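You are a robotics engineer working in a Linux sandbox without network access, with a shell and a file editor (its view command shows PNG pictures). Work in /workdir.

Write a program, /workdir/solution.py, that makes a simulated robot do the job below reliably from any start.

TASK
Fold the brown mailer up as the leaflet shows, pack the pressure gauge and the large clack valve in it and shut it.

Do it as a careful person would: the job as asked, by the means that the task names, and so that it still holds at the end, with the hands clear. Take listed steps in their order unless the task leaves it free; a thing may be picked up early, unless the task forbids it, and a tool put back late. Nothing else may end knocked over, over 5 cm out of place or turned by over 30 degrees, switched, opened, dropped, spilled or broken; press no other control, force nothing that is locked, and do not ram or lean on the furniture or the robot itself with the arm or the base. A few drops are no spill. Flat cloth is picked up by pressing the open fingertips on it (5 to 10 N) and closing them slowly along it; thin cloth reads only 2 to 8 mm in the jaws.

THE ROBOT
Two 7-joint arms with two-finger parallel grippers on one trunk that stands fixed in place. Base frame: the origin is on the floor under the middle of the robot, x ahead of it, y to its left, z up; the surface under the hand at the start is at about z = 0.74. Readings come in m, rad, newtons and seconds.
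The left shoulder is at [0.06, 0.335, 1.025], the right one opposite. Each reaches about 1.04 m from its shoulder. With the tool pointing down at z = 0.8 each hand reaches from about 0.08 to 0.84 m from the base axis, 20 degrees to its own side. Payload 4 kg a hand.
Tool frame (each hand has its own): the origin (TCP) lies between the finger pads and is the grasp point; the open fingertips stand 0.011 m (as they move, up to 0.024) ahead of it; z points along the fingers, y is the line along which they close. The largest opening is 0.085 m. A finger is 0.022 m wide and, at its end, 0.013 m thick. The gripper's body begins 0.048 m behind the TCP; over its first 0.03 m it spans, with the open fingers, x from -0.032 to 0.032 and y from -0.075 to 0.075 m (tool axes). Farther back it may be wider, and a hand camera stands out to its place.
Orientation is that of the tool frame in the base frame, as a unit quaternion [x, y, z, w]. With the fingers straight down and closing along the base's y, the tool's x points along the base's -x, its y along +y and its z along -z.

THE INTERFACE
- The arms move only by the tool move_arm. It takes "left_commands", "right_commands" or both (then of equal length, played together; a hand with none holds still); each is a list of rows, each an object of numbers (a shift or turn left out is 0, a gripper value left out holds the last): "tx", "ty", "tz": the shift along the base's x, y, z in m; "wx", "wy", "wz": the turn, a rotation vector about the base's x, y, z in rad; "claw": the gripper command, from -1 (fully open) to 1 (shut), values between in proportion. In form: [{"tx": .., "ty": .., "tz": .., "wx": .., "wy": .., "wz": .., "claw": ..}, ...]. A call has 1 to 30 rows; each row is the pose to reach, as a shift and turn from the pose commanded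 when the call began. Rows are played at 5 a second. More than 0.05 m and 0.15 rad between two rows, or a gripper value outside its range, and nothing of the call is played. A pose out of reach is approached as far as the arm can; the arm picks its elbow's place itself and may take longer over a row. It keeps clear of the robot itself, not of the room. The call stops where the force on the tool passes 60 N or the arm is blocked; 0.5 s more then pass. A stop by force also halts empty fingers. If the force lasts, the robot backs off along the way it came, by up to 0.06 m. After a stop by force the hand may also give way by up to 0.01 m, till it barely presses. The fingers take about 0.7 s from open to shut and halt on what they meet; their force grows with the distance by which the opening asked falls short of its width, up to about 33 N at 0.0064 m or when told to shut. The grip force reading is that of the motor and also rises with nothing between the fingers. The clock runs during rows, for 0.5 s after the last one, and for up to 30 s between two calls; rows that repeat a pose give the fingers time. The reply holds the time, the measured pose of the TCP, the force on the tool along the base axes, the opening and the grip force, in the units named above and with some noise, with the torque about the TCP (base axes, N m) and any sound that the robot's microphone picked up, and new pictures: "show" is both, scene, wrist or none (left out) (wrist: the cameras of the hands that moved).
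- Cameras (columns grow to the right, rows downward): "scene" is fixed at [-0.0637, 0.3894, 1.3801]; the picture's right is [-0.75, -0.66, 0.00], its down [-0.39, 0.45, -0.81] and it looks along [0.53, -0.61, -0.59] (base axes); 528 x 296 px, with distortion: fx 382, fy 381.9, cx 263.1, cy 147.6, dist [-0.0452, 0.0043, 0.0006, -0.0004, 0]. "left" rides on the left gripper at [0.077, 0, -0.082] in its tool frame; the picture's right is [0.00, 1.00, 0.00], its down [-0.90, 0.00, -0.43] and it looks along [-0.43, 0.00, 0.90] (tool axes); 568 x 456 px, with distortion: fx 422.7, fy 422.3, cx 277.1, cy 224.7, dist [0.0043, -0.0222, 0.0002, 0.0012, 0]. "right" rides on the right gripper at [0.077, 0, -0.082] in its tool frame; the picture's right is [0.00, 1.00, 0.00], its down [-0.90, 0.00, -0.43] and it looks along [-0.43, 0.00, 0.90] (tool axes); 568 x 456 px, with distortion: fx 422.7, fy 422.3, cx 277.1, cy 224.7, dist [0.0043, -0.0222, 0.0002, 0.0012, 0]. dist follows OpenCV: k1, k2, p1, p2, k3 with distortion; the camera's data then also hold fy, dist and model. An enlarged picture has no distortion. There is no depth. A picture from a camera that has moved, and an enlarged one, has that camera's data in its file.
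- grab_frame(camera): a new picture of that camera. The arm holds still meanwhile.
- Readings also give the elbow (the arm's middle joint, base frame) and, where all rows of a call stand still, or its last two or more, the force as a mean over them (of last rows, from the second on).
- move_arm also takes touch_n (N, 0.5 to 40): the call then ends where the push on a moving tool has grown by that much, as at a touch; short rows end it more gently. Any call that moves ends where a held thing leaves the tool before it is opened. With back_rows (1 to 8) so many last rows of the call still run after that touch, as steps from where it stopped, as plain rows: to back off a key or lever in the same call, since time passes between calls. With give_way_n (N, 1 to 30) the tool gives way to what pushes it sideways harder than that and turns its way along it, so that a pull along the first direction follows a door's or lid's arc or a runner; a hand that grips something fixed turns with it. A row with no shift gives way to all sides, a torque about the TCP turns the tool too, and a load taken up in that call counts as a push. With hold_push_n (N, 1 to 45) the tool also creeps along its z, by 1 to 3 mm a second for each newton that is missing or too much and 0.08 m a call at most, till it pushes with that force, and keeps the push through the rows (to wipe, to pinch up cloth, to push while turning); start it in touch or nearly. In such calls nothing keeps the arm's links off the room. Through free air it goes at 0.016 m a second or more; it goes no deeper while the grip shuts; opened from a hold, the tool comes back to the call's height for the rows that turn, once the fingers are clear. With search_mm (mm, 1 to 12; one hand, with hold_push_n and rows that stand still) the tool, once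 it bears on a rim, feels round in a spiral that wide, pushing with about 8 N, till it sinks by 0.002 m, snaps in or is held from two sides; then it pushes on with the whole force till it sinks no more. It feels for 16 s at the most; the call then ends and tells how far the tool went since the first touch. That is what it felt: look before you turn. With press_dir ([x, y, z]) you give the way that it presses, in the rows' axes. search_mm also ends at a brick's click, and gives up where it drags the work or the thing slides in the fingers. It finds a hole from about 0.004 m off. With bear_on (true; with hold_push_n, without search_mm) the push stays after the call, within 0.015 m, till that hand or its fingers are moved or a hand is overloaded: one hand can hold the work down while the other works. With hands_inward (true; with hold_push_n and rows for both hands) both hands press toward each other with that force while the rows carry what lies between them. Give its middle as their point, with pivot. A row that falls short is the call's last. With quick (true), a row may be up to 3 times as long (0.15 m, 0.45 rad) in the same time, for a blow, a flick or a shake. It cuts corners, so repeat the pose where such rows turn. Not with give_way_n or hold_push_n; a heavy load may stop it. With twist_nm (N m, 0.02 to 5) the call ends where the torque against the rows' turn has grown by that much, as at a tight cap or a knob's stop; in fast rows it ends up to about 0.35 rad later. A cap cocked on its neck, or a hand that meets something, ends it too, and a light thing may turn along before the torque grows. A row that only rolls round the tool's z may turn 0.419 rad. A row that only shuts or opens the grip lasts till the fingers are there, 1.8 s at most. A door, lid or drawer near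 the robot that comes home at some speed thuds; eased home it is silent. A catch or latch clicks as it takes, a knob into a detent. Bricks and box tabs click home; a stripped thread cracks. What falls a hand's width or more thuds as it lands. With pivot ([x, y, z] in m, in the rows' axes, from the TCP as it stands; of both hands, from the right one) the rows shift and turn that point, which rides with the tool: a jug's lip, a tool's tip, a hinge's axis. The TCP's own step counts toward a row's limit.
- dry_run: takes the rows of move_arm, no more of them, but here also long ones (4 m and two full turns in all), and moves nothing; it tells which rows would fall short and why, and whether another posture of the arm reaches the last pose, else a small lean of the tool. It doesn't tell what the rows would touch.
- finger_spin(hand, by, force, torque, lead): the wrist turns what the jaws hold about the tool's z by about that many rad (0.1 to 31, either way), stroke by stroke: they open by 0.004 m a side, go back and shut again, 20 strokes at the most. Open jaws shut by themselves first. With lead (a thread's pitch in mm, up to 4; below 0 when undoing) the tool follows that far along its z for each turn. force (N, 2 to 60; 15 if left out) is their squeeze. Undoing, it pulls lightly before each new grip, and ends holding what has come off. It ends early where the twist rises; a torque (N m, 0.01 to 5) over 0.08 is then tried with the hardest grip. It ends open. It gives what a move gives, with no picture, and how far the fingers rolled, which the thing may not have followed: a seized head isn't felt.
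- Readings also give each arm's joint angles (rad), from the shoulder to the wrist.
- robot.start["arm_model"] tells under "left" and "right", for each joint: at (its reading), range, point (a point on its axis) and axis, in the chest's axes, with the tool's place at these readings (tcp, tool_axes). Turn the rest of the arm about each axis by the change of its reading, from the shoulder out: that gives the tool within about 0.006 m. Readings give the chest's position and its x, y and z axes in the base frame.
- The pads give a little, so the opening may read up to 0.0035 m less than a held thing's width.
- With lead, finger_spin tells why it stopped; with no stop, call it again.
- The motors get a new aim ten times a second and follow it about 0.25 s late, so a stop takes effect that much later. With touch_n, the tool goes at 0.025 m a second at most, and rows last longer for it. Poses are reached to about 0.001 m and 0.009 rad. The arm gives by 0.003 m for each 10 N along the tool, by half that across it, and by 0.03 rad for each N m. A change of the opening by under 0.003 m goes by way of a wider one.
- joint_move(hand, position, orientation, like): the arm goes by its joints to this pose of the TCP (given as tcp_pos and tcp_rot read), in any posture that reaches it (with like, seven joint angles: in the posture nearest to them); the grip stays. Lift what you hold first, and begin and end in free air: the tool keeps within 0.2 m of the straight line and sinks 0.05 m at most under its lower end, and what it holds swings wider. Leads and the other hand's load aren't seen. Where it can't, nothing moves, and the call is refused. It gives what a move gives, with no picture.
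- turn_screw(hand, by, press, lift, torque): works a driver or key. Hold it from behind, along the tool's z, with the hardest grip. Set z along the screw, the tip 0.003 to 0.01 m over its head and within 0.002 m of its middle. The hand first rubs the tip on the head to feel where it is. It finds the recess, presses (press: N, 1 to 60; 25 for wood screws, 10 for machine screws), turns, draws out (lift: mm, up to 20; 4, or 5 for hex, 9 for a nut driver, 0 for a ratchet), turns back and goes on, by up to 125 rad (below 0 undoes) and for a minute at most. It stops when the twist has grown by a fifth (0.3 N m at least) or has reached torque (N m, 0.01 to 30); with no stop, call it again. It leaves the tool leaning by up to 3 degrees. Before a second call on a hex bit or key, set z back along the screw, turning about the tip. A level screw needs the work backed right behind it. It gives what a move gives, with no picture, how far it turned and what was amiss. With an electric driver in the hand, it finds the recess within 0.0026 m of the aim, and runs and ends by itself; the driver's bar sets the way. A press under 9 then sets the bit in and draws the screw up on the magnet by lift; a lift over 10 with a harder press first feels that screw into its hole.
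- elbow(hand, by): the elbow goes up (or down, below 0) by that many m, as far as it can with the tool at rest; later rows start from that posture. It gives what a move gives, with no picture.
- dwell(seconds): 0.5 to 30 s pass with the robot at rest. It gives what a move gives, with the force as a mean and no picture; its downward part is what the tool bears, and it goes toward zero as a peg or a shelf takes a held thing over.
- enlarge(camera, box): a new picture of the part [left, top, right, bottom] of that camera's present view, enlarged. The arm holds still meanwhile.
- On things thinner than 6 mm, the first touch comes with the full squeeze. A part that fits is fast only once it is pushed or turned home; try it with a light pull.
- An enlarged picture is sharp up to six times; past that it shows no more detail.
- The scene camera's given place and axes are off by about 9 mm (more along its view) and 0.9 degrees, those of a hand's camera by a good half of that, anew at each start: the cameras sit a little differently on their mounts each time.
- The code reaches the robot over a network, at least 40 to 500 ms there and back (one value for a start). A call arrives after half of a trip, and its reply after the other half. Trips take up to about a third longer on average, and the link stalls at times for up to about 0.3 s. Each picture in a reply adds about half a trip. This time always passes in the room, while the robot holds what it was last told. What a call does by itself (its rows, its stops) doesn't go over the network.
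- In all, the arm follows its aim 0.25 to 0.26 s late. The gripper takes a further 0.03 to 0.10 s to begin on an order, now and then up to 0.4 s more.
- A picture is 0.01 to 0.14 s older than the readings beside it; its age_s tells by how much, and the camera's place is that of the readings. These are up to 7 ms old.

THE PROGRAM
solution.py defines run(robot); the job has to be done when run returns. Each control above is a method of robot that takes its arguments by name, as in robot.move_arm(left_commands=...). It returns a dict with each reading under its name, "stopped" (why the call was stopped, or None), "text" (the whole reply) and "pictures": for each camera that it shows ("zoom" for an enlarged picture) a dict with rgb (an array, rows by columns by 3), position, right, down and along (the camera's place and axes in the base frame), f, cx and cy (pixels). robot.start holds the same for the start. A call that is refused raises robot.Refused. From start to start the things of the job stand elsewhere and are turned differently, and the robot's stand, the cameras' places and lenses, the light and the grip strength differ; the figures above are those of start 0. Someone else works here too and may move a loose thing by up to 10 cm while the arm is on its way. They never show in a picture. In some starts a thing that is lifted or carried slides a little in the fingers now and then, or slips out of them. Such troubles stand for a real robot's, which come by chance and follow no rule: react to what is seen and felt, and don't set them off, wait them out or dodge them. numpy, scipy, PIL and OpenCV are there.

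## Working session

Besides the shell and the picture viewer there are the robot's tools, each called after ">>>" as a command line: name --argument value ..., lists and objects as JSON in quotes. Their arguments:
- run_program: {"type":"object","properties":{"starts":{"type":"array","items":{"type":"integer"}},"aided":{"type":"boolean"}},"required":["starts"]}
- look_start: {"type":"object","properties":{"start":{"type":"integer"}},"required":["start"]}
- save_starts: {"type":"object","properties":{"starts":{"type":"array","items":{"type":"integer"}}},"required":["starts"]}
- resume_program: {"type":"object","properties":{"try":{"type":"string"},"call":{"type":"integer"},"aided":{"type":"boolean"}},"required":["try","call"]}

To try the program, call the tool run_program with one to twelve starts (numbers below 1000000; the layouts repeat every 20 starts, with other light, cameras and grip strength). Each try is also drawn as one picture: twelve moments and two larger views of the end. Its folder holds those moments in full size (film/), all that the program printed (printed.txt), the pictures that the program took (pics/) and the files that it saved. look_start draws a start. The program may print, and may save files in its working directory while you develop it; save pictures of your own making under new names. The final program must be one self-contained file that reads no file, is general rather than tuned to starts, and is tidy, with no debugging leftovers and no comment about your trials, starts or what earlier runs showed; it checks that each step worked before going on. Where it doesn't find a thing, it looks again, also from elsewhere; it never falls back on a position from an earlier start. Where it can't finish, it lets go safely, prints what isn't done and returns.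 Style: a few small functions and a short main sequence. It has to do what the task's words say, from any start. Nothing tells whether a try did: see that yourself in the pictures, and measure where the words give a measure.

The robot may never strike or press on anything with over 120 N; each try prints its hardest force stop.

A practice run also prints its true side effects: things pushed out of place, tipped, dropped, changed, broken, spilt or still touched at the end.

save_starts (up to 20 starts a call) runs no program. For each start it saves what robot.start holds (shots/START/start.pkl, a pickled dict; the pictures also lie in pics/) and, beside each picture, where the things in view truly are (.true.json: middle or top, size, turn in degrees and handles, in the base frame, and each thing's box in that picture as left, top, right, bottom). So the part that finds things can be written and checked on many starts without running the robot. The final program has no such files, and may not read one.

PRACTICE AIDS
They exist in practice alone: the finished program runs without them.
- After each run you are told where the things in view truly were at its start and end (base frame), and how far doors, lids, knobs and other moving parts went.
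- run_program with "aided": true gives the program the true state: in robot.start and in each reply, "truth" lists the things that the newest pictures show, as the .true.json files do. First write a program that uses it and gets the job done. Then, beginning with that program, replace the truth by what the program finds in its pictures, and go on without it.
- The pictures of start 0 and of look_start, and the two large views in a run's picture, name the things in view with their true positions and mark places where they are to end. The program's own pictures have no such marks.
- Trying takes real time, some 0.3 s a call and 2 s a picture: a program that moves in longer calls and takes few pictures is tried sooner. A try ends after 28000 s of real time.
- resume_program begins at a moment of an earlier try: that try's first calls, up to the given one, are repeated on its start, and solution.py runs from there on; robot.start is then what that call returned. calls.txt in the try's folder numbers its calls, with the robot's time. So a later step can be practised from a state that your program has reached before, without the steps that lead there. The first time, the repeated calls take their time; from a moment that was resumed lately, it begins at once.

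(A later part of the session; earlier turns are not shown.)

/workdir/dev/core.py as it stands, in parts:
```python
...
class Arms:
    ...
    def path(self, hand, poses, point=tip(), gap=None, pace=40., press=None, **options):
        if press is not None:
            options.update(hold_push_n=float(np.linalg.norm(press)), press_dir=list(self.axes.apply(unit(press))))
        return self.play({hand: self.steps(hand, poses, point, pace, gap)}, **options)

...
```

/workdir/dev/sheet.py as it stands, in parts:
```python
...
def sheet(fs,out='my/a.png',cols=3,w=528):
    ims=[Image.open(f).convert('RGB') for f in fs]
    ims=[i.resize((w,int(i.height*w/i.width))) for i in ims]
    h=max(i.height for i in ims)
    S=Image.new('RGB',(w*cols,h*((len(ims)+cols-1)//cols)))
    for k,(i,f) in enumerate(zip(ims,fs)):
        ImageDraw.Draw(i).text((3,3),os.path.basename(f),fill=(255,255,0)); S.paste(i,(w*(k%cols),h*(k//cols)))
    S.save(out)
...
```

```bash
cd /workdir; cat dev/steps.py
```

```text
def both(g, poses, gaps={}, point=tip(), pace=40., **o):
    rows={h:g.steps(h,p,point,pace,gaps.get(h)) for h,p in poses.items()}
    return g.play(rows,**o)

def cage_move(g, goal):
    """goal: x,y,yaw in base frame"""
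    x,y=g.origin[:2]; yaw=g.axes.as_euler('zyx',degrees=True)[0]
    pins={'right':vec(144,-70,0),'left':vec(-144,70,0)}
    R=turn(z=-90)*tool(0); spin={'right':turn(z=-30)*R,'left':turn(z=30)*R}
    def at(t,z):
        o=vec(x,y,0)+t*vec(goal[0]-x,goal[1]-y,0); a=turn(z=yaw+t*(goal[2]-yaw))
        return {h:(o+a.apply(pins[h])+[0,0,z],spin[h]) for h in HANDS}
    g.set_frame(0,0,0)
    both(g,{h:[at(0,100)[h],at(0,15)[h]] for h in HANDS},{h:0 for h in HANDS})
    n=int(max(np.hypot(goal[0]-x,goal[1]-y)/15,abs(goal[2]-yaw)/5))+1
    both(g,{h:[at(0,0.5)[h]]*2+[at(t,0.5)[h] for t in np.arange(1,n+1)/n] for h in HANDS})
    both(g,{h:[at(1,100)[h]] for h in HANDS})

def hold_flap(g,s):
    h=HAND[s]; R=tool(-90*s,45*s); P=tip(85)
    g.path(h,[(vec(s*165,0,120),R),(vec(s*146,0,18),R)],P,gap=80)
    g.go(h,[s*146,0,4],R,P,touch_n=3)
    g.shift(h,[0,0,0],rest=5,press=[0,0,-35],bear_on=True)

def on_panel(hinge,out,r,a,under=1.5):
    """point on the outer face of a panel r from its hinge, raised by a"""
    out=vec(*out)
    return vec(*hinge)+[0,0,1.5]+r*(out*cosd(a)+UP*sind(a))+under*(out*sind(a)-UP*cosd(a))

def bear(g,h,n,comp):
    d=g.axes.inv().apply(SHOULDER[h]-g.measured(h)[0])*[1,1,0]
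    d=unit(d)*comp-UP
    g.shift(h,[0,0,0],rest=5,press=n*unit(d),bear_on=True)

def hold_floor(g,x,y,ly=0,n=38):
    h='left'; R=tool(0,-32,ly); P=tip(y=7.5)
    g.path(h,[(vec(x-30,y,110),R),(vec(x,y,14),R)],P,gap=0)
    g.go(h,[x,y,0],R,P,touch_n=3)
    bear(g,h,n,0.35); g.say('hold',h,P)

def arc(out,length,a):
    return length*(vec(*out)*cosd(a)+UP*sind(a))

def lift_edge(g,h,edge,out,length,R,P,gap,push,top):
    out=vec(*out); edge=vec(*edge); start=edge+8*out
    g.path(h,[(start+60*UP,R),(start+8*UP,R)],P,gap=gap)
    g.path(h,[(start,R)]*2+[(edge+2*out,R)],P)
    g.shift(h,[0,0,0],rest=3,press=-push*out); g.say('edge',h,P)
    for a0 in range(0,top,18):
        a1=min(top,a0+18)
        p=g.where(h,P,True)[0]
        g.path(h,[(p+arc(out,length,a)-arc(out,length,a0),R) for a in np.linspace(a0,a1,7)[1:]],P,pace=7,press=-arc(out,push,a0+4)); g.say('lifted',h,P)
    p=g.where(h,P,True)[0]
    g.path(h,[(edge+arc(out,length+10,a)-length*out,R) for a in (top-8,top*0.6,top/3,top/3)],P,pace=25); g.settle(h); g.say('released',h,P)

def push_edge(g,h,edge,out,length,R,P,rest,push=4):
    out=vec(*out); edge=vec(*edge); low=max(2,length*sind(rest)-25)*UP
    g.path(h,[(edge+8*out+low+20*UP,R),(edge+8*out+low,R),(edge+2*out+low,R)],P,pace=25)
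    g.shift(h,[0,0,0],rest=5,press=-push*out); g.say('edge',h,P)
    p=g.where(h,P,True)[0]
    g.path(h,[(p+arc(out,length,a)-arc(out,length,rest),R) for a in np.linspace(rest,45,8)[1:]],P,pace=10,press=-push*out); g.say('45',h,P)

def crease_back(g):
    lift_edge(g,'right',(-22,-112,0),(0,-1,0),163,tool(0),tip(x=-11),0,12,54)

def overbend(g,h,X,e,R,P,goal=147):
    at=lambda a,r=50:(on_panel((X,e*51.5,0),(0,e,0),r,a),R)
    g.path(h,[at(135),at(150),at(150)],P,pace=4)
    p=g.where(h,P)[0]; a=np.degrees(np.arctan2(p[2]-1.5,e*p[1]-51.5))+1.7
    g.path(h,[at(150+np.clip(goal-a,0,8))],P,pace=4); g.reply=g.robot.dwell(seconds=8); g.say('stop from %.0f'%a,h,P,loud=True)

def front_wall(g):
    h='right'; R=tool(0); P=tip(x=-11); X=24
    lift_edge(g,h,(X,-112,0),(0,-1,0),60,R,P,0,16,36)
    push_edge(g,h,(X,-112,0),(0,-1,0),60,R,P,13)
    if g.A['F']<30: return False
    R=tool(0,15); X=55
    at=lambda a,r=50:(on_panel((X,-51.5,0),(0,-1,0),r,a),R)
    g.path(h,[(vec(35,-75,31),tool(0,6)),(vec(X,-45,32),R),at(122,46),at(133)],P,pace=12); overbend(g,h,X,-1,R,P)
    g.path(h,[at(130),at(110),(vec(X,-80,50),R),(vec(X,-85,90),R)],P,pace=15); g.say('off',h,P,loud=True)
    return True

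def back_wall(g):
    h='right'; R=tool(-180); P=tip(x=-11); X=-40; hinge=vec(X,51.5,1.5); out=(0,1,0)
    rest=g.A['B']
    g.path(h,[(vec(60,100,160),tool(-90)),(vec(X,272,130),R)],P)
    low=max(2,212*sind(rest)-34)
    g.path(h,[(vec(X,272,low),R),(hinge+arc(out,212,rest)*[1,1,0]+[0,3,low-1.5],R)],P); g.say('behind',h,P)
    def at(a):
        if a>90: return on_panel((X+(a-90)*0.4,51.5,0),out,np.interp(a,[90,97,105,115,122,130],[205,150,125,100,75,50]),a)
        return hinge+arc(out,211,a)-UP*np.interp(a,[rest,rest+10,88],[34,28,8])
    for lo,hi in ((rest,rest+15),(rest+17,50),(52,70),(72,90),(92,105),(107,128)):
        g.path(h,[(at(a),R) for a in np.linspace(lo,hi,8)],P); g.say('to %d'%hi,h,P)
    overbend(g,h,X+18,1,R,P)
    g.path(h,[(at(a),R) for a in (140,128,122,115,105,97,90)]+[(vec(X,170,205),R),(vec(X,170,260),R)],P); g.say('off',h,P,loud=True)
    return True

def leave(g,h,d,comp=0.35):
    away=g.axes.inv().apply(SHOULDER[h]-g.measured(h)[0])*[1,1,0]
    goal=g.where(h)[0]+45*unit(UP-comp*unit(away))
    if not g.go(h,goal,pace=15,rest=1): g.go(h,goal,pace=15,rest=1)
    g.settle(h)
    g.shift(h,d)

def ear(g,s,e):
    h=HAND[s]; K='F B '+h[0]+'fe '+h[0]+'be'
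    def at(a):
        r=np.interp(a,[40,90],[43,38])
        return vec(s*(80+r*cosd(a)),e*(53-r*sind(a)),np.interp(a,[100,140],[14,15.5])),tool(-90*s,s*np.interp(a,[100,140],[45,55]))
    g.path(h,[(vec(s*175,e*90,70),at(0)[1]),(vec(s*120,e*88,14),at(0)[1])]+[at(a) for a in np.arange(-35,10,7)],gap=0); g.say('ear a',h,keys=K)
    g.path(h,[at(a) for a in np.linspace(14,143,14)]+[at(143)]*15); g.say('ear b',h,keys=K,loud=True)
    g.path(h,[at(a) for a in np.arange(130,40,-15)]+[(vec(s*140,e*25,30),at(0)[1])]); g.say('off',h,keys=K)
    if e<0: g.go(h,(s*175,e*25,70))
    assert g.A[h[0]+'fb'[e>0]+'e']>60

def ears(g,s):
    h=HAND[s]; R=tool(-90*s,45*s); P=tip(24); K='F B '+h[0]+'fe '+h[0]+'be'
    ear(g,s,-1); ear(g,s,1)
    g.path(h,[(vec(s*135,0,20),R)]*2,P,gap=24)
    g.path(h,[(vec(s*84,0,15),R)]*2,P,pace=10); g.say('ear trim',h,P,keys=K,loud=True)
    g.path(h,[(vec(s*110,0,18),R),(vec(s*165,0,70),R)],P,pace=12); g.say('off',h,P,keys=K,loud=True)

def jaws(g,keys,sides=(-1,1),pace=8.,**o):
    """keys: X,z of the outer pad's tip edge, lean, gap, Y, tilt; first key = where we are"""
    keys=np.array([(*k,0,0)[:6] for k in keys],float); path=[]
    for a,b in zip(keys,keys[1:]):
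        n=int(np.max(abs(b-a)/[pace,pace,5,9,pace,5]))+1
        path+=list(a+(b-a)*(np.arange(1,n+1)/n)[:,None])
    gap=keys[0][3]; rows={HAND[s]:[] for s in sides}
    for X,z,lean,want,y,tilt in path:
        if abs(want-gap)>=3.5 or want==0: gap=want
        for s in sides:
            R=tool(0,s*lean,-tilt); w=max(gap,3)
            p=vec(s*X,y,z)-R.apply(tip(w,y=-s*w/2))
            rows[HAND[s]].append((g.origin+g.axes.apply(p),g.axes*R,gap))
    return g.play(rows,**o)

def outer(g,s):
    h=HAND[s]; w=g.gap(h)
    return g.where(h,tip(w,y=-s*w/2))[0]

def tell(g,tag,keys='F B lo lt li ro rt ri'):
    g.say(tag,quiet=True)
    print('#%d'%(len(g.log)-1),tag,' '.join('%.1f,%.1f/%.1f f%.1f,%.1f'%(*outer(g,s)[[0,2]],g.gap(HAND[s]),*g.force(HAND[s])[[0,2]]) for s in (-1,1)),'|',' '.join('%s=%.0f'%(k,g.A.get(k,0)) for k in keys.split()),'t%.0f box %.0f,%.0f,%.0f/%.0f'%(g.reply['time'],*g.bp[0],g.bp[1]))

def vee(B,A):
    """key from the inner contact B and outer contact A"""
    d=vec(*A)-vec(*B)
    return (A[0],A[1],np.degrees(np.arctan2(-d[1],d[0])),np.hypot(*d))

def span(g): return np.mean([s*outer(g,s)[0] for s in (-1,1)])

def beside(g):
    both(g,{HAND[s]:[(vec(s*178,0,100),tool(0,s*4))] for s in (-1,1)},{h:85 for h in HANDS},tip(85))
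    jaws(g,[(220,95,4,85),(219,8,4,85)],pace=30)
    jaws(g,[(219,8,4,85),(219,0,4,85),(219,0,4,85),(213,0,4,85)])

def raise_sides(g):
    IN=dict(hold_push_n=5.5,hands_inward=True)
    jaws(g,[(213,0,4,85)]*7,**IN); X=span(g)
    jaws(g,[(X+58*(cosd(a)-1),68*sind(a),4,85) for a in np.linspace(0,40,14)],**IN); tell(g,'lift'); X=span(g)
    jaws(g,[(X,43.7,4,85),(X-8,49,4,85),(X-14,52,4,85)],pace=4); tell(g,'lift'); X=span(g)
    assert min(g.A['lt'],g.A['rt'])>7
    jaws(g,[(X,52,4,85),(203,46,4,85),(214,35,10,70),(222,18,20,45),(220,4,20,45)]); tell(g,'released')
    jaws(g,[(220,3,20,45),(205,3,20,45),(195.3,16,24,45),(183.3,29,28,45),(170.3,38.4,30,45)],pace=6); tell(g,'57')
    jaws(g,[(170.3,38.4,30,45),(147,30,0,30),(147,30,0,0),(147,30,0,0),(147,30,0,0)]); tell(g,'pinch')
    link=lambda a:(147+59*(cosd(a)-cosd(7)),30+59*(sind(a)-sind(7)),0,0)
    jaws(g,[link(a) for a in np.linspace(7,30,6)]); tell(g,'link')
    jaws(g,[link(a) for a in np.linspace(30,66,7)]+[link(66)]*5); tell(g,'link')
    jaws(g,[link(a) for a in np.linspace(66,34,5)]); tell(g,'back')
    X,z=link(34)[:2]
    jaws(g,[(X,z,0,0),(X+30,z+6,0,60),(X+30,z+6,0,60),(X+45,125,5,60)],pace=15); tell(g,'open')
    jaws(g,[(X+45,125,5,60),(235,110,25,60),(225,30,33,60)],pace=20)

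def C(phi,r=40): return (77.5+r*cosd(phi)+1.5*sind(phi),63+r*sind(phi)-1.5*cosd(phi))

def trim(g):
    h='left'; R=tool(0); X=-35
    g.path(h,[(vec(-150,-70,130),tool(45,-20)),(vec(X,-98,110),R),(vec(X,-95,45),R)],gap=0)
    g.path(h,[(vec(X,-75,45),R),(vec(X,-62,45),R),(vec(X,-62,45),R)],pace=6); g.say('trimF',h,keys='F B',loud=True)
    g.path(h,[(vec(X,-90,45),R),(vec(X,-90,100),R),(vec(X,-40,240),R),(vec(X,160,240),R),(vec(X,160,185),R)])
    g.path(h,[(vec(X,90,188),R),(vec(X,53,195),R),(vec(X,53,195),R)],pace=12); g.say('trimB',h,keys='F B L T',loud=True)
    g.path(h,[(vec(X,95,195),R),(vec(X,95,245),R),(vec(-170,20,245),R),(vec(-178,0,130),R)])

def sure(g,keys,sides,**o):
    for k in range(3):
        if jaws(g,keys,sides=sides,**o): return True
        keys=keys[-1:]*3

def roll(g):
    Y=lambda P:[(*p,-8) for p in P]
    up=Y([(225,30,33,60),(150,24,48,60),(115,32,48,60),(86,44,48,60)])
    jaws(g,up+up[-1:]); tell(g,'up')
    path=Y([(86,44,48,60),vee(C(165),(85.5,44)),vee(C(180),(85,42)),vee(C(200),(85,36))])
    sure(g,path+path[-1:],(-1,1)); tell(g,'200')
    path=Y([vee(C(200),(85,36)),vee(C(220,46),(85,28)),vee(C(237,52),(85,17)),(85,11,0,27),(85,8,0,20),(85,8,0,14),(85,8,0,9),(85,8,0,0)])
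    for s in (-1,1):
        k=HAND[s][0]; K='F B %so %st %si'%(k,k,k)
        for i in range(len(path)-1):
            sure(g,path[i:i+2]+path[i+1:i+2],(s,)); tell(g,'in%d'%i,K)
            if s<0 and i==5: print(g.reply['text'].replace('\n','|'))
        sure(g,Y([(85,8,0,9),(90,8,0,22),(90,8,0,22),(90,8,0,22)]),(s,)); tell(g,'open',K)
        if g.A[k+'t']+g.A[k+'i']<172: return
        sure(g,Y([(90,8,0,22),(90,80,0,22)]),(s,),pace=20)
        h=HAND[s]; g.path(h,[(vec(s*80,-8,76),tool(0))]*3,gap=0); g.go(h,[s*80,-8,60],touch_n=15); g.say('seat',h,keys=K,loud=True)
        g.go(h,[s*80,-8,80]); g.go(h,[s*190,-8,130],tool(0,s*15))
    return True
```

```bash
cd /workdir; cat dev/lid.py dev/g2.py dev/g3.py dev/mk.sh
```

```text
def lidpt(g,X,s,w=0,th=0):
    th=th-g.lean
    return vec(X,g.hinge-s*sind(th)-w*cosd(th),62.4+s*cosd(th)-w*sind(th))

def tuckpt(g,X,r,tau,th=0,out=1.5):
    return lidpt(g,X,99.6+r*cosd(tau)+out*sind(tau),r*sind(tau)-out*cosd(tau),th)

def wingpt(g,s,a,r=38,up=48):
    return lidpt(g,s*(72+r*cosd(a)),up,r*sind(a))

def pack(g,name,X):
    h='left'; x=g.things[name]; g.say('see',h,quiet=True)
    p=g.axes.inv().apply(1000*vec(*x['centre'])-g.origin)*[1,1,0]
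    spin=(x['yaw']+90+30)%180-30-(g.axes.as_euler('zyx',degrees=True)[0]+90)
    R=tool(spin); w=1000*x['size'][0]; P=tip(w)
    g.path(h,[(p+120*UP,R),(p+30*UP,R)],P,gap=w+26)
    g.go(h,p+3.5*UP,R,P,pace=15,rest=1); f0=g.force(h)
    g.go(h,p+3.5*UP,R,P,gap=0,rest=3); w=g.gap(h)
    g.go(h,p+110*UP,R,P,rest=4); print('   gap',w,g.gap(h),'weight',g.force(h)-f0)
    R=tool(0,-np.sign(X)*7,-3); q=vec(X,0,0)
    g.path(h,[(vec(-150,-20,110),R),(q+110*UP,R),(q+25*UP,R)],P)
    g.go(h,q+8*UP,R,P,pace=6,rest=1); g.say('down',h,P,keys='F B L',loud=True)
    g.go(h,q+8*UP,R,P,gap=w+12,rest=2)
    g.path(h,[(q+110*UP,R),(vec(-150,-20,130),R)],P)
    print('   item',g.axes.inv().apply(1000*vec(*g.things[name]['centre'])-g.origin),g.things[name].get('tilt'))

def flaps(g):
    K='F B L T lw rw'
    g.hinge=51.5+61*cosd(g.A['B']); g.lean=90-g.A['B']-g.A['L']
    def say(t,h): g.say(t,h,keys=K,loud=True)
    h='right'; R=tool(-90,45); p=lidpt(g,52,60); ax=R.apply(UP)
    g.path(h,[(vec(200,0,170),tool(-45,30)),(p-90*ax,R)],gap=45); g.path(h,[(p,R)]*2,pace=20); g.path(h,[(p,R)]*3,gap=0); say('pinch',h)
    h='left'; R=tool(90,-45); P=tip(60,y=34)
    g.path(h,[(vec(-190,20,170),tool(45,-30)),(wingpt(g,-1,-30)+vec(-50,0,50),R),(wingpt(g,-1,-30),R)],P,gap=60)
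    g.path(h,[(wingpt(g,-1,a),R) for a in np.linspace(-22,30,8)],P); say('wing30',h)
    g.path(h,[(wingpt(g,-1,a,up=np.interp(a,[30,125],[48,43])),R) for a in np.linspace(42,125,8)],P); say('wing125',h)
    p=lidpt(g,-50,43,1)
    g.path(h,[(p,R)]*4,gap=0); say('flat',h); print('   gap',g.gap(h))
    h='right'; R=tool(-90,45); p=g.where(h,aimed=True)[0]
    g.path(h,[(p,R)]*3,gap=30)
    for k in range(2):
        if g.go(h,p-100*ax,R): break
    g.path(h,[(wingpt(g,1,-35)+vec(45,0,45),R),(wingpt(g,1,-35),R)],gap=0)
    g.path(h,[(wingpt(g,1,a),R) for a in [*np.linspace(-27,22,8),*np.linspace(34,125,8)]+[125]*12]); say('wing',h)
    g.path(h,[(wingpt(g,1,a),R) for a in np.linspace(112,45,5)]+[(lidpt(g,140,90,35),R)]); say('off',h)
    R=tool(0,18); at=lambda t:(tuckpt(g,35,42,t,out=1.5+11*abs(cosd(t))),R)
    g.path(h,[(lidpt(g,140,190,20),tool(-45,30)),(lidpt(g,45,190,-35),R),at(-15)])
    g.path(h,[at(t) for t in [*np.linspace(-8,27,6),*np.linspace(40,125,8)]+[125]*8]); say('tuck',h)
    g.path(h,[at(t) for t in np.linspace(112,55,5)]+[(lidpt(g,110,170,50),R)]); say('off',h)
    h='left'; R=tool(90,-45); ax=R.apply(UP)
    g.path(h,[(lidpt(g,-50,43,1,t),turn(t)*R) for t in [*np.linspace(4,32,6),32,24,14]]); say('lid',h)
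    R=turn(14)*R; p=lidpt(g,-50,43,14,14)
    g.path(h,[(p,R)]*3,gap=50)
    for k in range(2):
        if g.go(h,p+vec(-90,-10,50),R,pace=15): break
    g.go(h,[-220,0,200],tool(45,-20)); say('free',h)

def shut(g):
    K='F B L T lw rw'; h='right'; R=tool(-90,0,-12)
    def say(t): g.say(t,h,keys=K,loud=True)
    def rows(keys):
        out=[]; keys=np.array(keys,float); gap=keys[0][2]
        for a,b in zip(keys,keys[1:]):
            n=int(np.max(abs(b-a)/[5,8,9]))+1
            for th,s,want in a+(b-a)*(np.arange(1,n+1)/n)[:,None]:
                if abs(want-gap)>=3.5: gap=want
                out.append((g.origin+g.axes.apply(lidpt(g,0,s,-1.5,th)-R.apply(tip(gap,y=gap/2))),g.axes*R,gap))
        for k in range(3):
            if g.play({h:out}): return
            out=out[-1:]*3
    P=tip(85,y=42.5)
    g.path(h,[(lidpt(g,40,150,-15),R),(lidpt(g,0,88,-1.5,2),R)],P,gap=85)
    rows([(2,88,85),(30,85,85),(47,62,85)]); say('47')
    rows([(47,62,85),(47,60,49),(47,60,49)]); say('squeezed')
    rows([(47,60,49),(66,55,49),(66,55,49)]); say('66')
    rows([(66,55,49),(68,55,85),(80,55,85)]); say('80')
    g.shift(h,[0,0,50]); say('up')
    R=tool(-90); g.path(h,[(vec(0,-25,140),R)]*3,gap=0)
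    g.go(h,[0,-25,64],pace=10,touch_n=15); say('pressed')
    g.go(h,[0,-25,60],pace=2,touch_n=12); say('pressed')
    g.go(h,[0,-25,150],pace=15); g.reply=g.robot.move_arm(right_commands=[{}]*5,show='both'); say('end')
def walls(g,robot):
    g.mute=True; g.true_frame()
    cage_move(g,(385,-100,-90)); g.true_frame()
    g.go('right',[100,-30,200],tool(0)); g.reply=robot.move_arm(right_commands=[{}],show='both'); g.true_frame()
    hold_floor(g,-22,85); g.true_frame()
    crease_back(g)
    leave(g,'left',[-20,0,60]); g.say('free'); g.true_frame()
    hold_floor(g,24,25); g.true_frame()
    if not front_wall(g): return
    leave(g,'left',[-70,0,110]); g.true_frame()
    hold_flap(g,-1); g.true_frame()
    if g.A['F']<75: return
    if not back_wall(g): return
    g.path('right',[(vec(150,170,260),tool(-120,20)),(vec(220,0,150),tool(-90,45))]); g.true_frame()
    ears(g,1)
    hold_flap(g,1); leave(g,'left',[-30,0,40],0); g.true_frame()
    ears(g,-1); trim(g)
    leave(g,'right',[30,0,40],0); g.mute=False; g.true_frame(); g.say('walls')
    return True
def run(robot):
    g=Dbg(robot)
    if not walls(g,robot): return
    beside(g); raise_sides(g)
    if not roll(g): return
    g.reply=robot.move_arm(left_commands=[{}],right_commands=[{}],show='both'); g.true_frame()
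    pack(g,'large clack valve',28); pack(g,'pressure gauge',-27)
    g.reply=robot.move_arm(left_commands=[{}],right_commands=[{}],show='both'); g.true_frame()
    flaps(g); g.true_frame(); shut(g)
#!/bin/bash
cd /workdir; cat dev/core.py dev/dbg.py "$@" > solution.py; python3 -m py_compile solution.py
```

```bash
cd /workdir; cat runs/058_start10/printed.txt | cut -c1-260; ls runs/058_start10 runs/058_start10/film; cat dev/geo.py; cat dev/view.py
```

```text
#14 stop from 145 t69 c31 r 55,-8,29.9 f 1.4,-6.0,8.2 | B=14 F=147 lfe=-30 rfe=-30 box 0,0,-0/0/0
#15 off t71 c32 r 55,-83,90.6 f -0.4,-0.1,0.4 | B=15 F=88 lfe=-14 rfe=-14 box 0,0,-0/0/0
#23 stop from 141 t114 c47 r -22,11,27.7 f 2.3,3.4,9.5 | B=148 F=87 lbe=-27 lfe=-14 rbe=-27 rfe=-14 box 0,-0,-0/-1/0
#24 off t118 c48 r -41,172,260.2 f 0.6,0.4,0.4 | B=87 F=87 lbe=-11 lfe=-14 rbe=-11 rfe=-14 box 0,-0,1/-1/0
#26 ear b t131 c51 r 50,-27,16.2 f 1.7,1.5,-0.1 | B=87 F=64 rbe=-11 rfe=148 box 0,0,1/-0/0
#29 ear b t144 c55 r 50,31,16.1 f 0.9,-1.3,0.6 | B=59 F=71 rbe=153 rfe=83 box 0,0,1/-0/0
#31 ear trim t150 c58 r 84,1,15.1 f 0.5,0.9,0.0 | B=67 F=73 rbe=98 rfe=98 box 0,0,1/-0/0
#32 off t153 c59 r 165,2,70.3 f 0.4,-0.2,-0.3 | B=66 F=72 rbe=86 rfe=83 box 0,0,1/-0/0
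   stopped: stopped in row 4 (left hand): the held thing left the tool; the commanded p
#34 ear b t172 c67 l -50,-30,15.8 f -1.2,1.2,0.7 | B=67 F=62 lbe=-10 lfe=151 box 0,-1,1/-0/0
#37 ear b t184 c71 l -50,30,15.4 f 0.0,-0.4,0.7 | B=65 F=71 lbe=148 lfe=85 box 1,3,1/-1/0
#39 ear trim t190 c74 l -84,-0,15.0 f -0.9,0.1,0.4 | B=68 F=72 lbe=97 lfe=99 box 1,1,1/-0/0
#40 off t193 c75 l -165,1,70.2 f 0.5,-0.9,-0.2 | B=66 F=72 lbe=83 lfe=85 box 1,1,1/-0/0
#41 trimF t199 c77 l -35,-62,44.8 f -0.6,-0.4,0.7 | B=68 F=91 box 1,1,1/-0/0
#42 trimB t205 c79 l -35,53,195.7 f -0.1,0.4,-0.5 | B=93 F=88 L=1 T=1 box 1,1,1/-0/0
   stopped: stopped in row 4 (right hand): the held thing left the tool; the commanded 
   frame 412.2 -117.0 -91.3 n5
#43 walls t212 c83 l -179,-3,129.5 f -0.4,0.1,-0.2 r 164,1,83.8 f 0.6,0.4,0.0 | B=87 F=89 lbe=83 lfe=85 rbe=86 rfe=83 box 0,-0,1/0/0
#44 lift -201.3,43.9/85.2 f-2.9,1.2 201.7,44.0/85.3 f4.6,2.0 | F=87 B=87 lo=7 lt=13 li=12 ro=7 rt=13 ri=12 t224 box 0,-0,-0/0
#45 lift -187.5,52.5/85.2 f-4.1,3.0 188.1,52.5/85.8 f4.1,3.8 | F=87 B=87 lo=-0 lt=33 li=18 ro=-0 rt=33 ri=18 t226 box 0,-0,-0/0
#46 released -216.4,4.4/44.8 f0.6,0.1 217.7,4.1/44.9 f1.6,2.6 | F=87 B=87 lo=0 lt=11 li=4 ro=0 rt=11 ri=3 t228 box 0,-0,-0/0
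#47 57 -166.0,38.7/44.8 f-1.8,0.3 167.3,38.6/44.9 f1.2,-1.2 | F=88 B=85 lo=13 lt=28 li=14 ro=13 rt=27 ri=13 t232 box -1,-0,1/0
#48 pinch -145.5,29.4/3.2 f-4.0,1.3 146.4,30.2/2.9 f4.1,0.5 | F=89 B=85 lo=7 lt=76 li=7 ro=8 rt=76 ri=6 t236 box 1,-0,1/0
#49 link -137.6,52.2/2.7 f-2.6,0.8 138.7,52.3/2.9 f3.1,0.9 | F=88 B=85 lo=30 lt=55 li=5 ro=30 rt=55 ri=5 t237 box 1,-0,-0/0
#50 link -109.3,77.4/2.9 f-3.9,2.0 110.4,77.2/2.9 f3.3,2.2 | F=85 B=85 lo=66 lt=25 li=-1 ro=65 rt=26 ri=-1 t240 box -0,1,-0/0
#51 back -134.8,56.6/2.9 f-4.1,4.5 135.9,56.5/2.9 f4.0,3.5 | F=87 B=84 lo=35 lt=52 li=3 ro=34 rt=52 ri=4 t242 box 0,-0,-0/-1
#52 open -179.3,124.5/60.0 f-0.0,0.3 179.9,124.4/60.3 f0.2,0.7 | F=86 B=85 lo=32 lt=40 li=6 ro=31 rt=40 ri=5 t246 box 0,-0,-0/0
#53 up -84.0,43.8/60.5 f-3.3,0.1 84.7,43.6/60.9 f1.6,0.2 | F=86 B=83 lo=90 lt=52 li=8 ro=90 rt=53 ri=8 t253 box 0,-0,2/0
   stopped: stopped in row 8 (left hand): the held thing left the tool; the commanded p
#54 200 -84.8,35.8/48.7 f-0.2,0.8 84.3,35.7/47.6 f-0.6,1.4 | F=85 B=84 lo=90 lt=91 li=17 ro=90 rt=91 ri=19 t257 box -0,1,-0/0
#55 in0 -85.0,27.7/44.2 f0.3,1.0 84.6,35.7/47.6 f0.1,1.8 | F=85 B=84 lo=90 lt=92 li=37 t258 box -0,1,-0/0
#56 in1 -84.8,16.9/37.9 f0.3,0.9 84.6,35.6/47.6 f0.6,1.4 | F=85 B=85 lo=90 lt=93 li=53 t259 box -0,1,-0/0
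#57 in2 -84.8,12.2/26.4 f0.8,2.3 84.6,35.7/47.6 f0.3,1.4 | F=85 B=85 lo=90 lt=94 li=67 t261 box -0,1,-0/0
#58 in3 -84.9,9.7/23.1 f1.8,4.5 84.6,35.6/47.6 f0.3,1.9 | F=85 B=85 lo=89 lt=87 li=79 t262 box -0,1,-0/0
   stopped: stopped in row 2 (left hand): the held thing left the tool; the commanded p
#59 in4 -85.2,8.2/15.1 f1.0,-0.6 84.7,35.8/47.7 f-0.5,2.1 | F=85 B=84 lo=90 lt=72 li=103 t265 box 0,-0,-0/0
#60 in5 -85.4,8.2/9.6 f-0.0,0.6 84.5,35.9/47.7 f-0.6,2.5 | F=85 B=84 lo=90 lt=71 li=109 t266 box 0,-0,-0/0
time: 266.3|left_tcp_pos: [0.406, -0.0361, 0.7721]|left_tcp_rot: [0.011, 1.0, -0.002, -0.001]|left_ft_force: [0.7, 0.0, 0.6]|left_wrist_torque: [0.03, -0.03, 0.02]|left_finger_gap: 0.0096|left_gripper_force: 4.9|left_joint angles: [0.394, 0.934, -0.716, 1.625,
#61 in6 -86.7,8.2/9.2 f0.9,-0.1 84.4,35.9/47.7 f-0.8,2.1 | F=85 B=84 lo=90 lt=72 li=109 t268 box -2,-0,-0/0
#62 open -89.8,7.8/21.7 f-0.2,0.6 84.7,35.9/47.7 f-0.2,2.3 | F=85 B=84 lo=90 lt=75 li=104 t269 box -2,-0,-0/0
   TEXT heard: click
#63 seat t273 c112 l -79,-8,64.2 f 0.0,-1.5,6.8 | B=84 F=85 li=98 lo=90 lt=82 box -2,-0,-0/0/0
#64 in0 -190.6,129.7/0.1 f-0.1,0.0 84.7,28.0/44.8 f-0.8,1.3 | F=85 B=85 ro=90 rt=95 ri=34 t277 box -1,-0,-0/0
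#65 in1 -190.5,129.8/0.1 f-0.4,0.5 84.4,16.5/35.8 f-0.5,1.4 | F=85 B=85 ro=90 rt=95 ri=53 t278 box -0,1,-0/0
#66 in2 -190.3,129.7/0.1 f0.6,0.3 85.1,10.9/27.2 f1.3,1.5 | F=85 B=85 ro=90 rt=95 ri=66 t280 box -0,1,-0/0
#67 in3 -190.4,129.8/0.1 f0.3,-0.1 83.6,8.9/21.2 f-1.8,5.3 | F=85 B=85 ro=89 rt=82 ri=86 t282 box -1,1,-0/0
#68 in4 -190.4,129.7/0.1 f0.7,-0.1 83.9,8.8/15.6 f-1.9,2.3 | F=85 B=85 ro=89 rt=73 ri=101 t283 box -1,-0,-0/0
#69 in5 -190.4,129.7/0.1 f1.1,-0.2 84.8,7.2/9.4 f0.2,-0.8 | F=85 B=85 ro=90 rt=79 ri=101 t284 box 0,-0,-0/0
#70 in6 -190.4,129.7/0.1 f0.4,0.1 88.1,7.4/9.4 f-0.3,0.0 | F=85 B=85 ro=90 rt=79 ri=101 t285 box 3,-0,-0/0
#71 open -190.4,129.7/0.1 f0.1,0.1 89.7,7.0/22.0 f0.0,-0.7 | F=85 B=85 ro=90 rt=80 ri=100 t286 box 4,-0,-0/0
   TEXT heard: click
#72 seat t290 c125 r 79,-7,63.6 f 0.5,1.5,9.6 | B=85 F=85 ri=91 ro=90 rt=88 box 4,-0,-0/0/0
   frame 412.0 -121.0 -91.2 n3
   gap 46.1 46.1 weight [ 0.2 -0.8  0. ]
#74 down t310 c133 l 33,0,18.6 f -0.6,-2.1,13.8 | B=85 F=85 L=1 box 0,0,4/0/3
   item [33.  -0.3 12. ] 0
   gap 37.5 37.5 weight [ 0.  -0.5 -1.2]
   TEXT heard: thud
   stopped: stopped in row 13 (left hand): the held thing left the tool; the commanded 
#76 down t338 c142 l -27,4,24.7 f -10.6,-1.5,29.5 | B=85 F=85 L=1 box 73,13,-0/1/0
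   item [-415.7 -204.9 -732. ] 0
   frame 422.7 -222.0 -89.9 n4
#77 pinch t350 c147 r 52,61,122.2 f 0.0,0.0,0.3 | B=85 F=85 L=5 T=1 lw=0 rw=0 box 1,3,-0/-0/0
#78 wing30 t357 c149 l -102,76,106.6 f -0.1,3.0,-0.4 | B=85 F=85 L=5 T=1 lw=31 rw=2 box 2,1,1/2/0
#79 wing125 t360 c150 l -47,61,103.7 f -1.6,-0.5,0.1 | B=85 F=85 L=5 T=1 lw=134 rw=1 box 1,4,1/1/0
#80 flat t361 c151 l -51,59,105.9 f 0.8,-1.0,0.1 | B=85 F=85 L=5 T=1 lw=172 rw=-0 box 0,3,1/-0/0
   gap 6.8999999999999995
#81 wing t372 c155 r 50,29,113.3 f 2.4,-1.9,-0.1 | B=88 F=84 L=3 T=1 lw=172 rw=140 box 1,5,1/2/0
#82 off t374 c156 r 140,29,155.8 f -0.1,0.1,-0.9 | B=85 F=85 L=3 T=1 lw=172 rw=78 box 2,4,1/2/0
#83 tuck t382 c158 r 34,24,148.2 f 1.2,-0.8,3.1 | B=85 F=84 L=4 T=122 lw=172 rw=78 box 0,4,1/1/0
#84 off t385 c159 r 108,20,237.1 f -0.0,-1.0,-0.6 | B=85 F=85 L=4 T=66 lw=172 rw=78 box 1,4,1/2/0
#85 lid t388 c160 l -51,48,104.7 f 1.1,0.7,0.6 | B=91 F=85 L=11 T=66 lw=172 rw=78 box 3,11,1/4/0
#86 free t393 c163 l -221,-1,200.1 f -0.4,-1.0,0.0 | B=91 F=85 L=9 T=66 lw=104 rw=78 box 4,11,-0/4/0
   frame 434.0 -226.0 -86.3 n3
#87 47 t400 c165 r -1,-22,88.4 f 0.3,0.9,3.1 | B=91 F=85 L=17 T=76 lw=103 rw=78 box -9,-18,-0/0/0
#88 squeezed t402 c166 r -1,-5,100.4 f -0.5,0.5,4.9 | B=91 F=85 L=9 T=75 lw=103 rw=78 box -10,-22,-0/0/0
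#89 66 t403 c167 r -1,-9,95.3 f 3.7,-2.0,28.4 | B=91 F=85 L=21 T=72 lw=103 rw=78 box -10,-22,4/0/5
#90 80 t406 c168 r -2,-22,76.9 f 8.2,13.1,48.1 | B=91 F=85 L=22 T=98 lw=103 rw=77 box -10,-21,1/0/0
#91 up t407 c169 r -1,-36,106.9 f 0.1,0.4,0.4 | B=91 F=85 L=9 T=66 lw=103 rw=77 box -10,-43,1/0/0
#92 pressed t409 c171 r -1,-22,142.5 f 1.7,1.2,4.2 | B=91 F=85 L=2 T=54 lw=103 rw=77 box -12,-61,4/0/4
#93 pressed t414 c172 r -1,-21,109.4 f 0.3,-0.5,1.7 | B=91 F=85 L=2 T=92 lw=103 rw=77 box -12,-59,5/0/5
#94 end t417 c173 r 0,-25,149.8 f -0.4,-0.3,-1.3 | B=91 F=85 L=2 T=89 lw=103 rw=77 box -11,-59,43/0/4
runs/058_start10:
calls.txt
film
film.png
log.pkl
pics
printed.txt
solution.py

runs/058_start10/film:
00_0s.png
01_21s.png
02_44s.png
03_69s.png
04_93s.png
05_121s.png
06_156s.png
07_197s.png
08_249s.png
09_294s.png
10_363s.png
11_418s.png
import numpy as np, cv2
from scipy.spatial.transform import Rotation as Rot
from scipy.spatial import ConvexHull
from PIL import Image
def mir(P,s): return [(s*x,y) for x,y in P]
def rectp(x,y0,y1): return [(-x,y0),(x,y0),(x,y1),(-x,y1)]
# name: parent, hinge point, outward dir, outline (mm, flat)
PAN={'base':(None,None,None,rectp(84,-51.5,51.5)),
 'F':('base',(0,-51.5),(0,-1),rectp(82,-112,-51.5)),
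 'B':('base',(0,51.5),(0,1),rectp(82,51.5,112)),
 'L':('B',(0,112.4),(0,1),rectp(72,112.4,212)),
 'T':('L',(0,212),(0,1),[(-68,212),(68,212),(68,245),(63,258),(50,266),(-50,266),(-63,258),(-68,245)])}
for k,s in (('l',-1),('r',1)):
    PAN[k+'fe']=('F',(s*80,0),(s,0),mir([(80,-55),(124.5,-55),(128.5,-59),(128.5,-94),(105,-108.3),(80,-109.8)],s))
    PAN[k+'be']=('B',(s*80,0),(s,0),mir([(80,55),(124.5,55),(128.5,59),(128.5,94),(105,108.3),(80,109.8)],s))
    PAN[k+'o']=('base',(s*83.45,0),(s,0),mir([(84,-52),(90,-53),(144.5,-53),(144.5,53),(90,53),(84,52)],s))
    PAN[k+'t']=(k+'o',(s*144.5,0),(s,0),mir([(144.5,-49),(151,-49),(151,49),(144.5,49)],s))
    PAN[k+'i']=(k+'t',(s*151,0),(s,0),mir([(151,-49),(209.5,-46.5),(209.5,46.5),(151,49)],s))
    PAN[k+'w']=('L',(s*72,0),(s,0),mir([(72,113.5),(85,117),(100,128),(112,142),(121,157),(121,186),(72,206)],s))
def transforms(A):
    T={'base':(Rot.identity(),np.zeros(3))}
    for k,(par,h,d,_) in PAN.items():
        if par is None: continue
        R=Rot.from_rotvec(np.cross([*d,0],[0,0,1])*np.radians(A.get(k,0))); h=np.array([*h,1.5])
        Rp,tp=T[par]; T[k]=(Rp*R,Rp.apply(h-R.apply(h))+tp)
    return T
def panels(A,R0=Rot.identity(),t0=np.zeros(3)):
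    T=transforms(A); out={}
    for k,(R,t) in T.items():
        V=np.array([(x,y,z) for x,y in PAN[k][3] for z in (0,3)],float)
        out[k]=R0.apply(R.apply(V)+t)+t0
    return out
def bx(x0,x1,y0,y1,z0,z1): return np.array([(x,y,z) for x in (x0,x1) for y in (y0,y1) for z in (z0,z1)],float)
def cyl(r,z0,z1): return np.array([(r*np.cos(a),r*np.sin(a),z) for a in np.arange(12)*np.pi/6 for z in (z0,z1)])
def tipz(gap):
    y=gap/2+ (55.4-42.5)-13.2; return 24-57.2+np.sqrt(57.2**2-y*y)*1.0 if False else 24-13*(57.2-np.sqrt(57.2**2-(gap/2*0.87)**2))/13.55
def hand(p,R,gap=0):
    """p: TCP in mm"""
    z=tipz(gap); g=gap/2; P={}
    for s in (-1,1):
        m=np.array([1,s,1]); k='+' if s>0 else '-'
        P['pad'+k]=bx(-11,11,g,g+7.5,z-37.5,z)*m
        P['back'+k]=bx(-7.5,7.5,g+7,g+13,z-45,z-6)*m
        P['knob'+k]=bx(-7.5,7.5,g+7,g+30,z-57,z-44)*m
        P['knuckle'+k]=np.vstack([bx(-14,14,g+1,g+13,z-48,z-39),bx(-19.5,19.5,7,19,-83,-71)])*m
        P['link'+k]=np.vstack([bx(-13,13,62,75,-44,-34),bx(-13,13,56,68,-93,-83)])*m
    P['palm']=np.vstack([bx(-14,14,-15,15,-49,-48),bx(-14,14,-42,42,-100,-78)])
    P['body']=cyl(38,-330,-100); P['cam']=bx(35,96,-13,13,-118,-83); P['block']=bx(-54,-33,-15,15,-119,-83); P['vis']=bx(30,78,-47,47,-165,-135)
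    return {k:R.apply(v)+p for k,v in P.items()}
def samples(V):
    H=ConvexHull(V); pts=[V]
    for s in H.simplices:
        for a,b in ((0,1),(1,2),(0,2)):
            n=max(2,int(np.linalg.norm(V[s[a]]-V[s[b]])/3)); pts.append(np.linspace(V[s[a]],V[s[b]],n))
    return np.vstack(pts),H.equations
def clearance(A,B,n=3):
    SA={k:samples(v) for k,v in A.items()}; SB={k:samples(v) for k,v in B.items()}; out=[]
    for a,(pa,ea) in SA.items():
        for b,(pb,eb) in SB.items():
            if np.max(np.maximum(A[a].min(0)-B[b].max(0),B[b].min(0)-A[a].max(0)))>40: continue
            d=min((pa@eb[:,:3].T+eb[:,3]).max(1).min(),(pb@ea[:,:3].T+ea[:,3]).max(1).min())
            out.append((round(float(d),1),a,b))
    return sorted(out)[:n]
def render(groups,az=-60,el=25,centre=(0,0,60),scale=1.1,size=(520,400),text=''):
    a,e=np.radians([az,el]); fw=-np.array([np.cos(e)*np.cos(a),np.cos(e)*np.sin(a),np.sin(e)]); rt=np.array([-np.sin(a),np.cos(a),0]); dn=np.cross(fw,rt)
    W,H=size; img=np.full((H,W,3),235,np.uint8); zb=np.full((H,W),1e9); ids=np.zeros((H,W),int); n=0
    for items,col in groups:
        for k,V in items.items():
            Hh=ConvexHull(V); Q=(V-centre)@np.array([rt,dn,fw]).T; uv=Q[:,:2]*scale+[W/2,H/2]; n+=1
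            for s,eq in zip(Hh.simplices,Hh.equations):
                nz=eq[:3]@fw
                if nz>-1e-3: continue
                x0,y0=np.maximum(np.floor(uv[s].min(0)),0).astype(int); x1,y1=np.minimum(np.ceil(uv[s].max(0))+1,[W,H]).astype(int)
                if x1<=x0 or y1<=y0: continue
                m=np.zeros((y1-y0,x1-x0),np.uint8); cv2.fillConvexPoly(m,np.round((uv[s]-[x0,y0])*16).astype(np.int32),1,shift=4)
                xx,yy=np.meshgrid(np.arange(x0,x1),np.arange(y0,y1))
                z=Q[s[0],2]-((xx-uv[s[0],0])*(eq[:3]@rt)+(yy-uv[s[0],1])*(eq[:3]@dn))/scale/nz
                z=np.clip(z,Q[s,2].min(),Q[s,2].max())
                ok=(m>0)&(z<zb[y0:y1,x0:x1]); zb[y0:y1,x0:x1][ok]=z[ok]; ids[y0:y1,x0:x1][ok]=n
                img[y0:y1,x0:x1][ok]=np.array(col)*(0.62+0.38*(eq[:3]@[0.35,-0.5,0.79]))
    img[1:][ids[1:]!=ids[:-1]]=30; img[:,1:][ids[:,1:]!=ids[:,:-1]]=30
    cv2.putText(img,text,(4,14),0,0.42,(200,0,0)); return img
def scene(A,hands,R0=Rot.identity(),t0=np.zeros(3)):
    return [(panels(A,R0,t0),(225,175,125))]+[(h,c) for h,c in zip(hands,((130,160,230),(140,220,150)))]
def grid(ims,cols=3,out='my/a.png'):
    while len(ims)%cols: ims.append(ims[0]*0)
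    Image.fromarray(np.vstack([np.hstack(ims[i:i+cols]) for i in range(0,len(ims),cols)])).save(out)
"""view.py RUN 'tags or indices' az el [scale] : draw logged states"""
import sys,glob,pickle; sys.path.insert(0,'dev')
from geo import *
run=sorted(glob.glob('runs/*'))[-1] if sys.argv[1]=='-' else glob.glob('runs/'+sys.argv[1]+'*')[0]
L=pickle.load(open(run+'/log.pkl','rb'))
sel=eval('L['+sys.argv[2]+']') if ':' in sys.argv[2] else [L[int(i)] for i in sys.argv[2].split(',')]
views=eval(sys.argv[3]) if len(sys.argv)>3 else [(-70,25)]
sc=float(sys.argv[4]) if len(sys.argv)>4 else 1.2
cen=eval(sys.argv[5]) if len(sys.argv)>5 else (0,0,70)
ims=[]
for e in sel:
    hs=[hand(np.array(e[h][0])*1000,Rot.from_quat(e[h][1]),e[h][2]*1000) for h in ('left','right')]
    R0=Rot.from_euler('z',e['yaw'],degrees=True); t0=np.array(e['pos'])
    P=panels(e['A'],R0,t0)
    print(e['n'],e['tag'],'L',clearance(hs[0],P,2),'R',clearance(hs[1],P,2),'LR',clearance(hs[0],hs[1],1))
    for az,el in views: ims.append(render(scene(e['A'],hs,R0,t0),az,el,centre=cen,scale=sc,text='%d %s'%(e['n'],e['tag'])))
grid(ims)
```

View /workdir/start0/pics/000_scene.png

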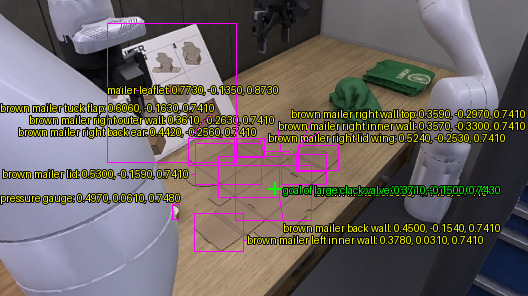

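View /workdir/runs/058_start10/film.png

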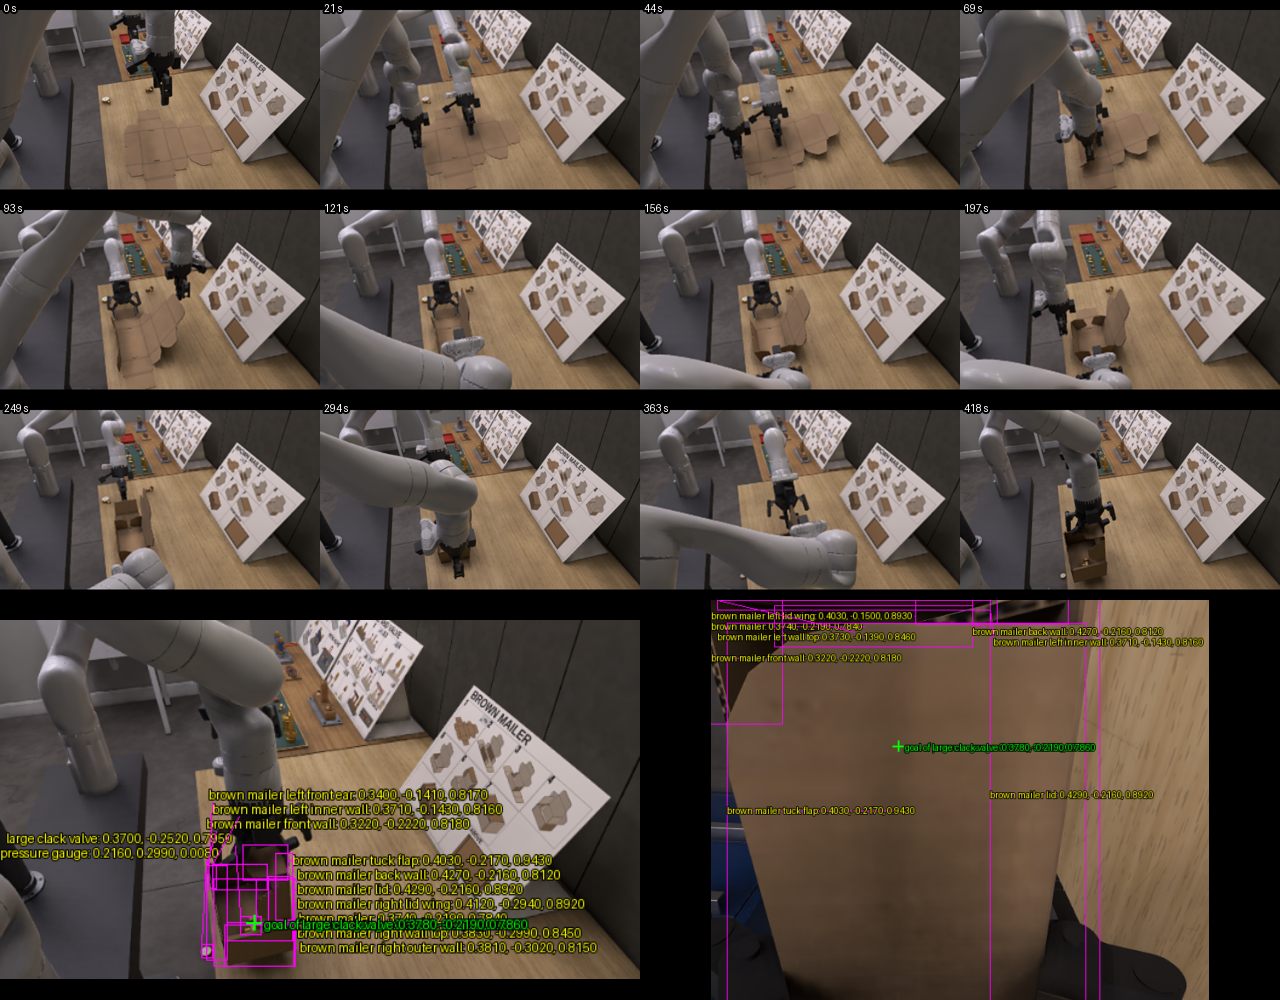

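```bash
cd /workdir; ls runs/058_start10/pics; cat runs/058_start10/calls.txt | sed -n 130,200p | cut -c1-120; cat dev/util.py; cat dev/sheet.py
```

```text
000_left.json
000_left.png
000_right.json
000_right.png
000_scene.json
000_scene.png
006_right.json
006_right.png
006_scene.json
006_scene.png
165_left.json
165_left.png
165_right.json
165_right.png
165_scene.json
165_scene.png
185_left.json
185_left.png
185_right.json
185_right.png
185_scene.json
185_scene.png
218_right.json
218_right.png
218_scene.json
218_scene.png
130 292.8 s move_arm
131 293.6 s move_arm
132 298.3 s move_arm
133 299.6 s move_arm
134 301.4 s move_arm
135 303.5 s move_arm
136 309.0 s move_arm
137 310.4 s move_arm
138 313.3 s move_arm
139 316.3 s move_arm
140 320.9 s move_arm
141 322.4 s move_arm
142 324.2 s move_arm
143 326.3 s move_arm
144 329.5 s move_arm
145 336.2 s move_arm
146 337.9 s move_arm
147 340.5 s move_arm
148 342.5 s move_arm
149 343.4 s move_arm
150 346.8 s move_arm
151 348.7 s move_arm
152 350.5 s move_arm
153 355.2 s move_arm
154 357.4 s move_arm
155 359.7 s move_arm
156 361.2 s move_arm
157 362.7 s move_arm
158 363.9 s move_arm
159 365.4 s move_arm
160 371.7 s move_arm
161 373.8 s move_arm
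162 377.2 s move_arm
163 382.3 s move_arm
164 384.6 s move_arm
165 388.2 s move_arm
166 389.5 s move_arm
167 391.6 s move_arm
168 393.4 s move_arm
169 397.0 s move_arm
170 399.6 s move_arm
171 401.5 s move_arm
172 403.2 s move_arm
173 405.5 s move_arm
174 406.7 s move_arm
175 408.2 s move_arm
176 409.4 s move_arm
177 414.5 s move_arm
178 415.8 s move_arm
179 417.4 s move_arm
import numpy as np, json, glob, cv2
from PIL import Image
def load(path):
    p=json.load(open(path[:-4]+'.json'))
    for k in ('position','right','down','along'): p[k]=np.array(p[k],float)
    p['rgb']=np.array(Image.open(path).convert('RGB'))
    return p
def project(p,P):
    d=np.asarray(P)-p['position']
    z=d@p['along']; x=d@p['right']/z; y=d@p['down']/z
    if p.get('dist') is not None:
        k1,k2,p1,p2,k3=p['dist']; r2=x*x+y*y; k=1+k1*r2+k2*r2*r2+k3*r2**3
        x,y=x*k+2*p1*x*y+p2*(r2+2*x*x), y*k+p1*(r2+2*y*y)+2*p2*x*y
    return np.stack([p['cx']+p['f']*x,p['cy']+p.get('fy',p['f'])*y],-1)
def rect(p,c,yaw,x0,x1,y0,y1,res,z=0.743):
    X,Y=np.meshgrid(np.arange(x0,x1,res),np.arange(y1,y0,-res))
    a=np.radians(yaw)
    P=np.stack([c[0]+X*np.cos(a)-Y*np.sin(a),c[1]+X*np.sin(a)+Y*np.cos(a),X*0+z],-1)
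    uv=project(p,P).astype(np.float32)
    return cv2.remap(p['rgb'],uv[...,0],uv[...,1],cv2.INTER_CUBIC)
import sys,glob,os
from PIL import Image,ImageDraw
def sheet(fs,out='my/a.png',cols=3,w=528):
    ims=[Image.open(f).convert('RGB') for f in fs]
    ims=[i.resize((w,int(i.height*w/i.width))) for i in ims]
    h=max(i.height for i in ims)
    S=Image.new('RGB',(w*cols,h*((len(ims)+cols-1)//cols)))
    for k,(i,f) in enumerate(zip(ims,fs)):
        ImageDraw.Draw(i).text((3,3),os.path.basename(f),fill=(255,255,0)); S.paste(i,(w*(k%cols),h*(k//cols)))
    S.save(out)
if __name__=='__main__':
    run=sorted(glob.glob('runs/*'))[-1] if sys.argv[1]=='-' else glob.glob('runs/'+sys.argv[1]+'*')[0]
    fs=[f for f in sorted(glob.glob(run+'/pics/*'+(sys.argv[2] if len(sys.argv)>2 else 'zoom')+'*.png')) if '/000_' not in f]
    if len(sys.argv)>3: fs=eval('fs['+sys.argv[3]+']')
    print(run,len(fs)); sheet(fs,cols=int(sys.argv[4]) if len(sys.argv)>4 else 3)
```

```bash
cd /workdir; python3 - <<'E'
import sys; sys.path.insert(0,'dev')
from sheet import sheet
r='runs/058_start10/pics/'
sheet([r+x+'.png' for x in ('165_left','165_right','165_scene','185_left','185_right','185_scene')],cols=3)
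E
```

```text
(no output)
```

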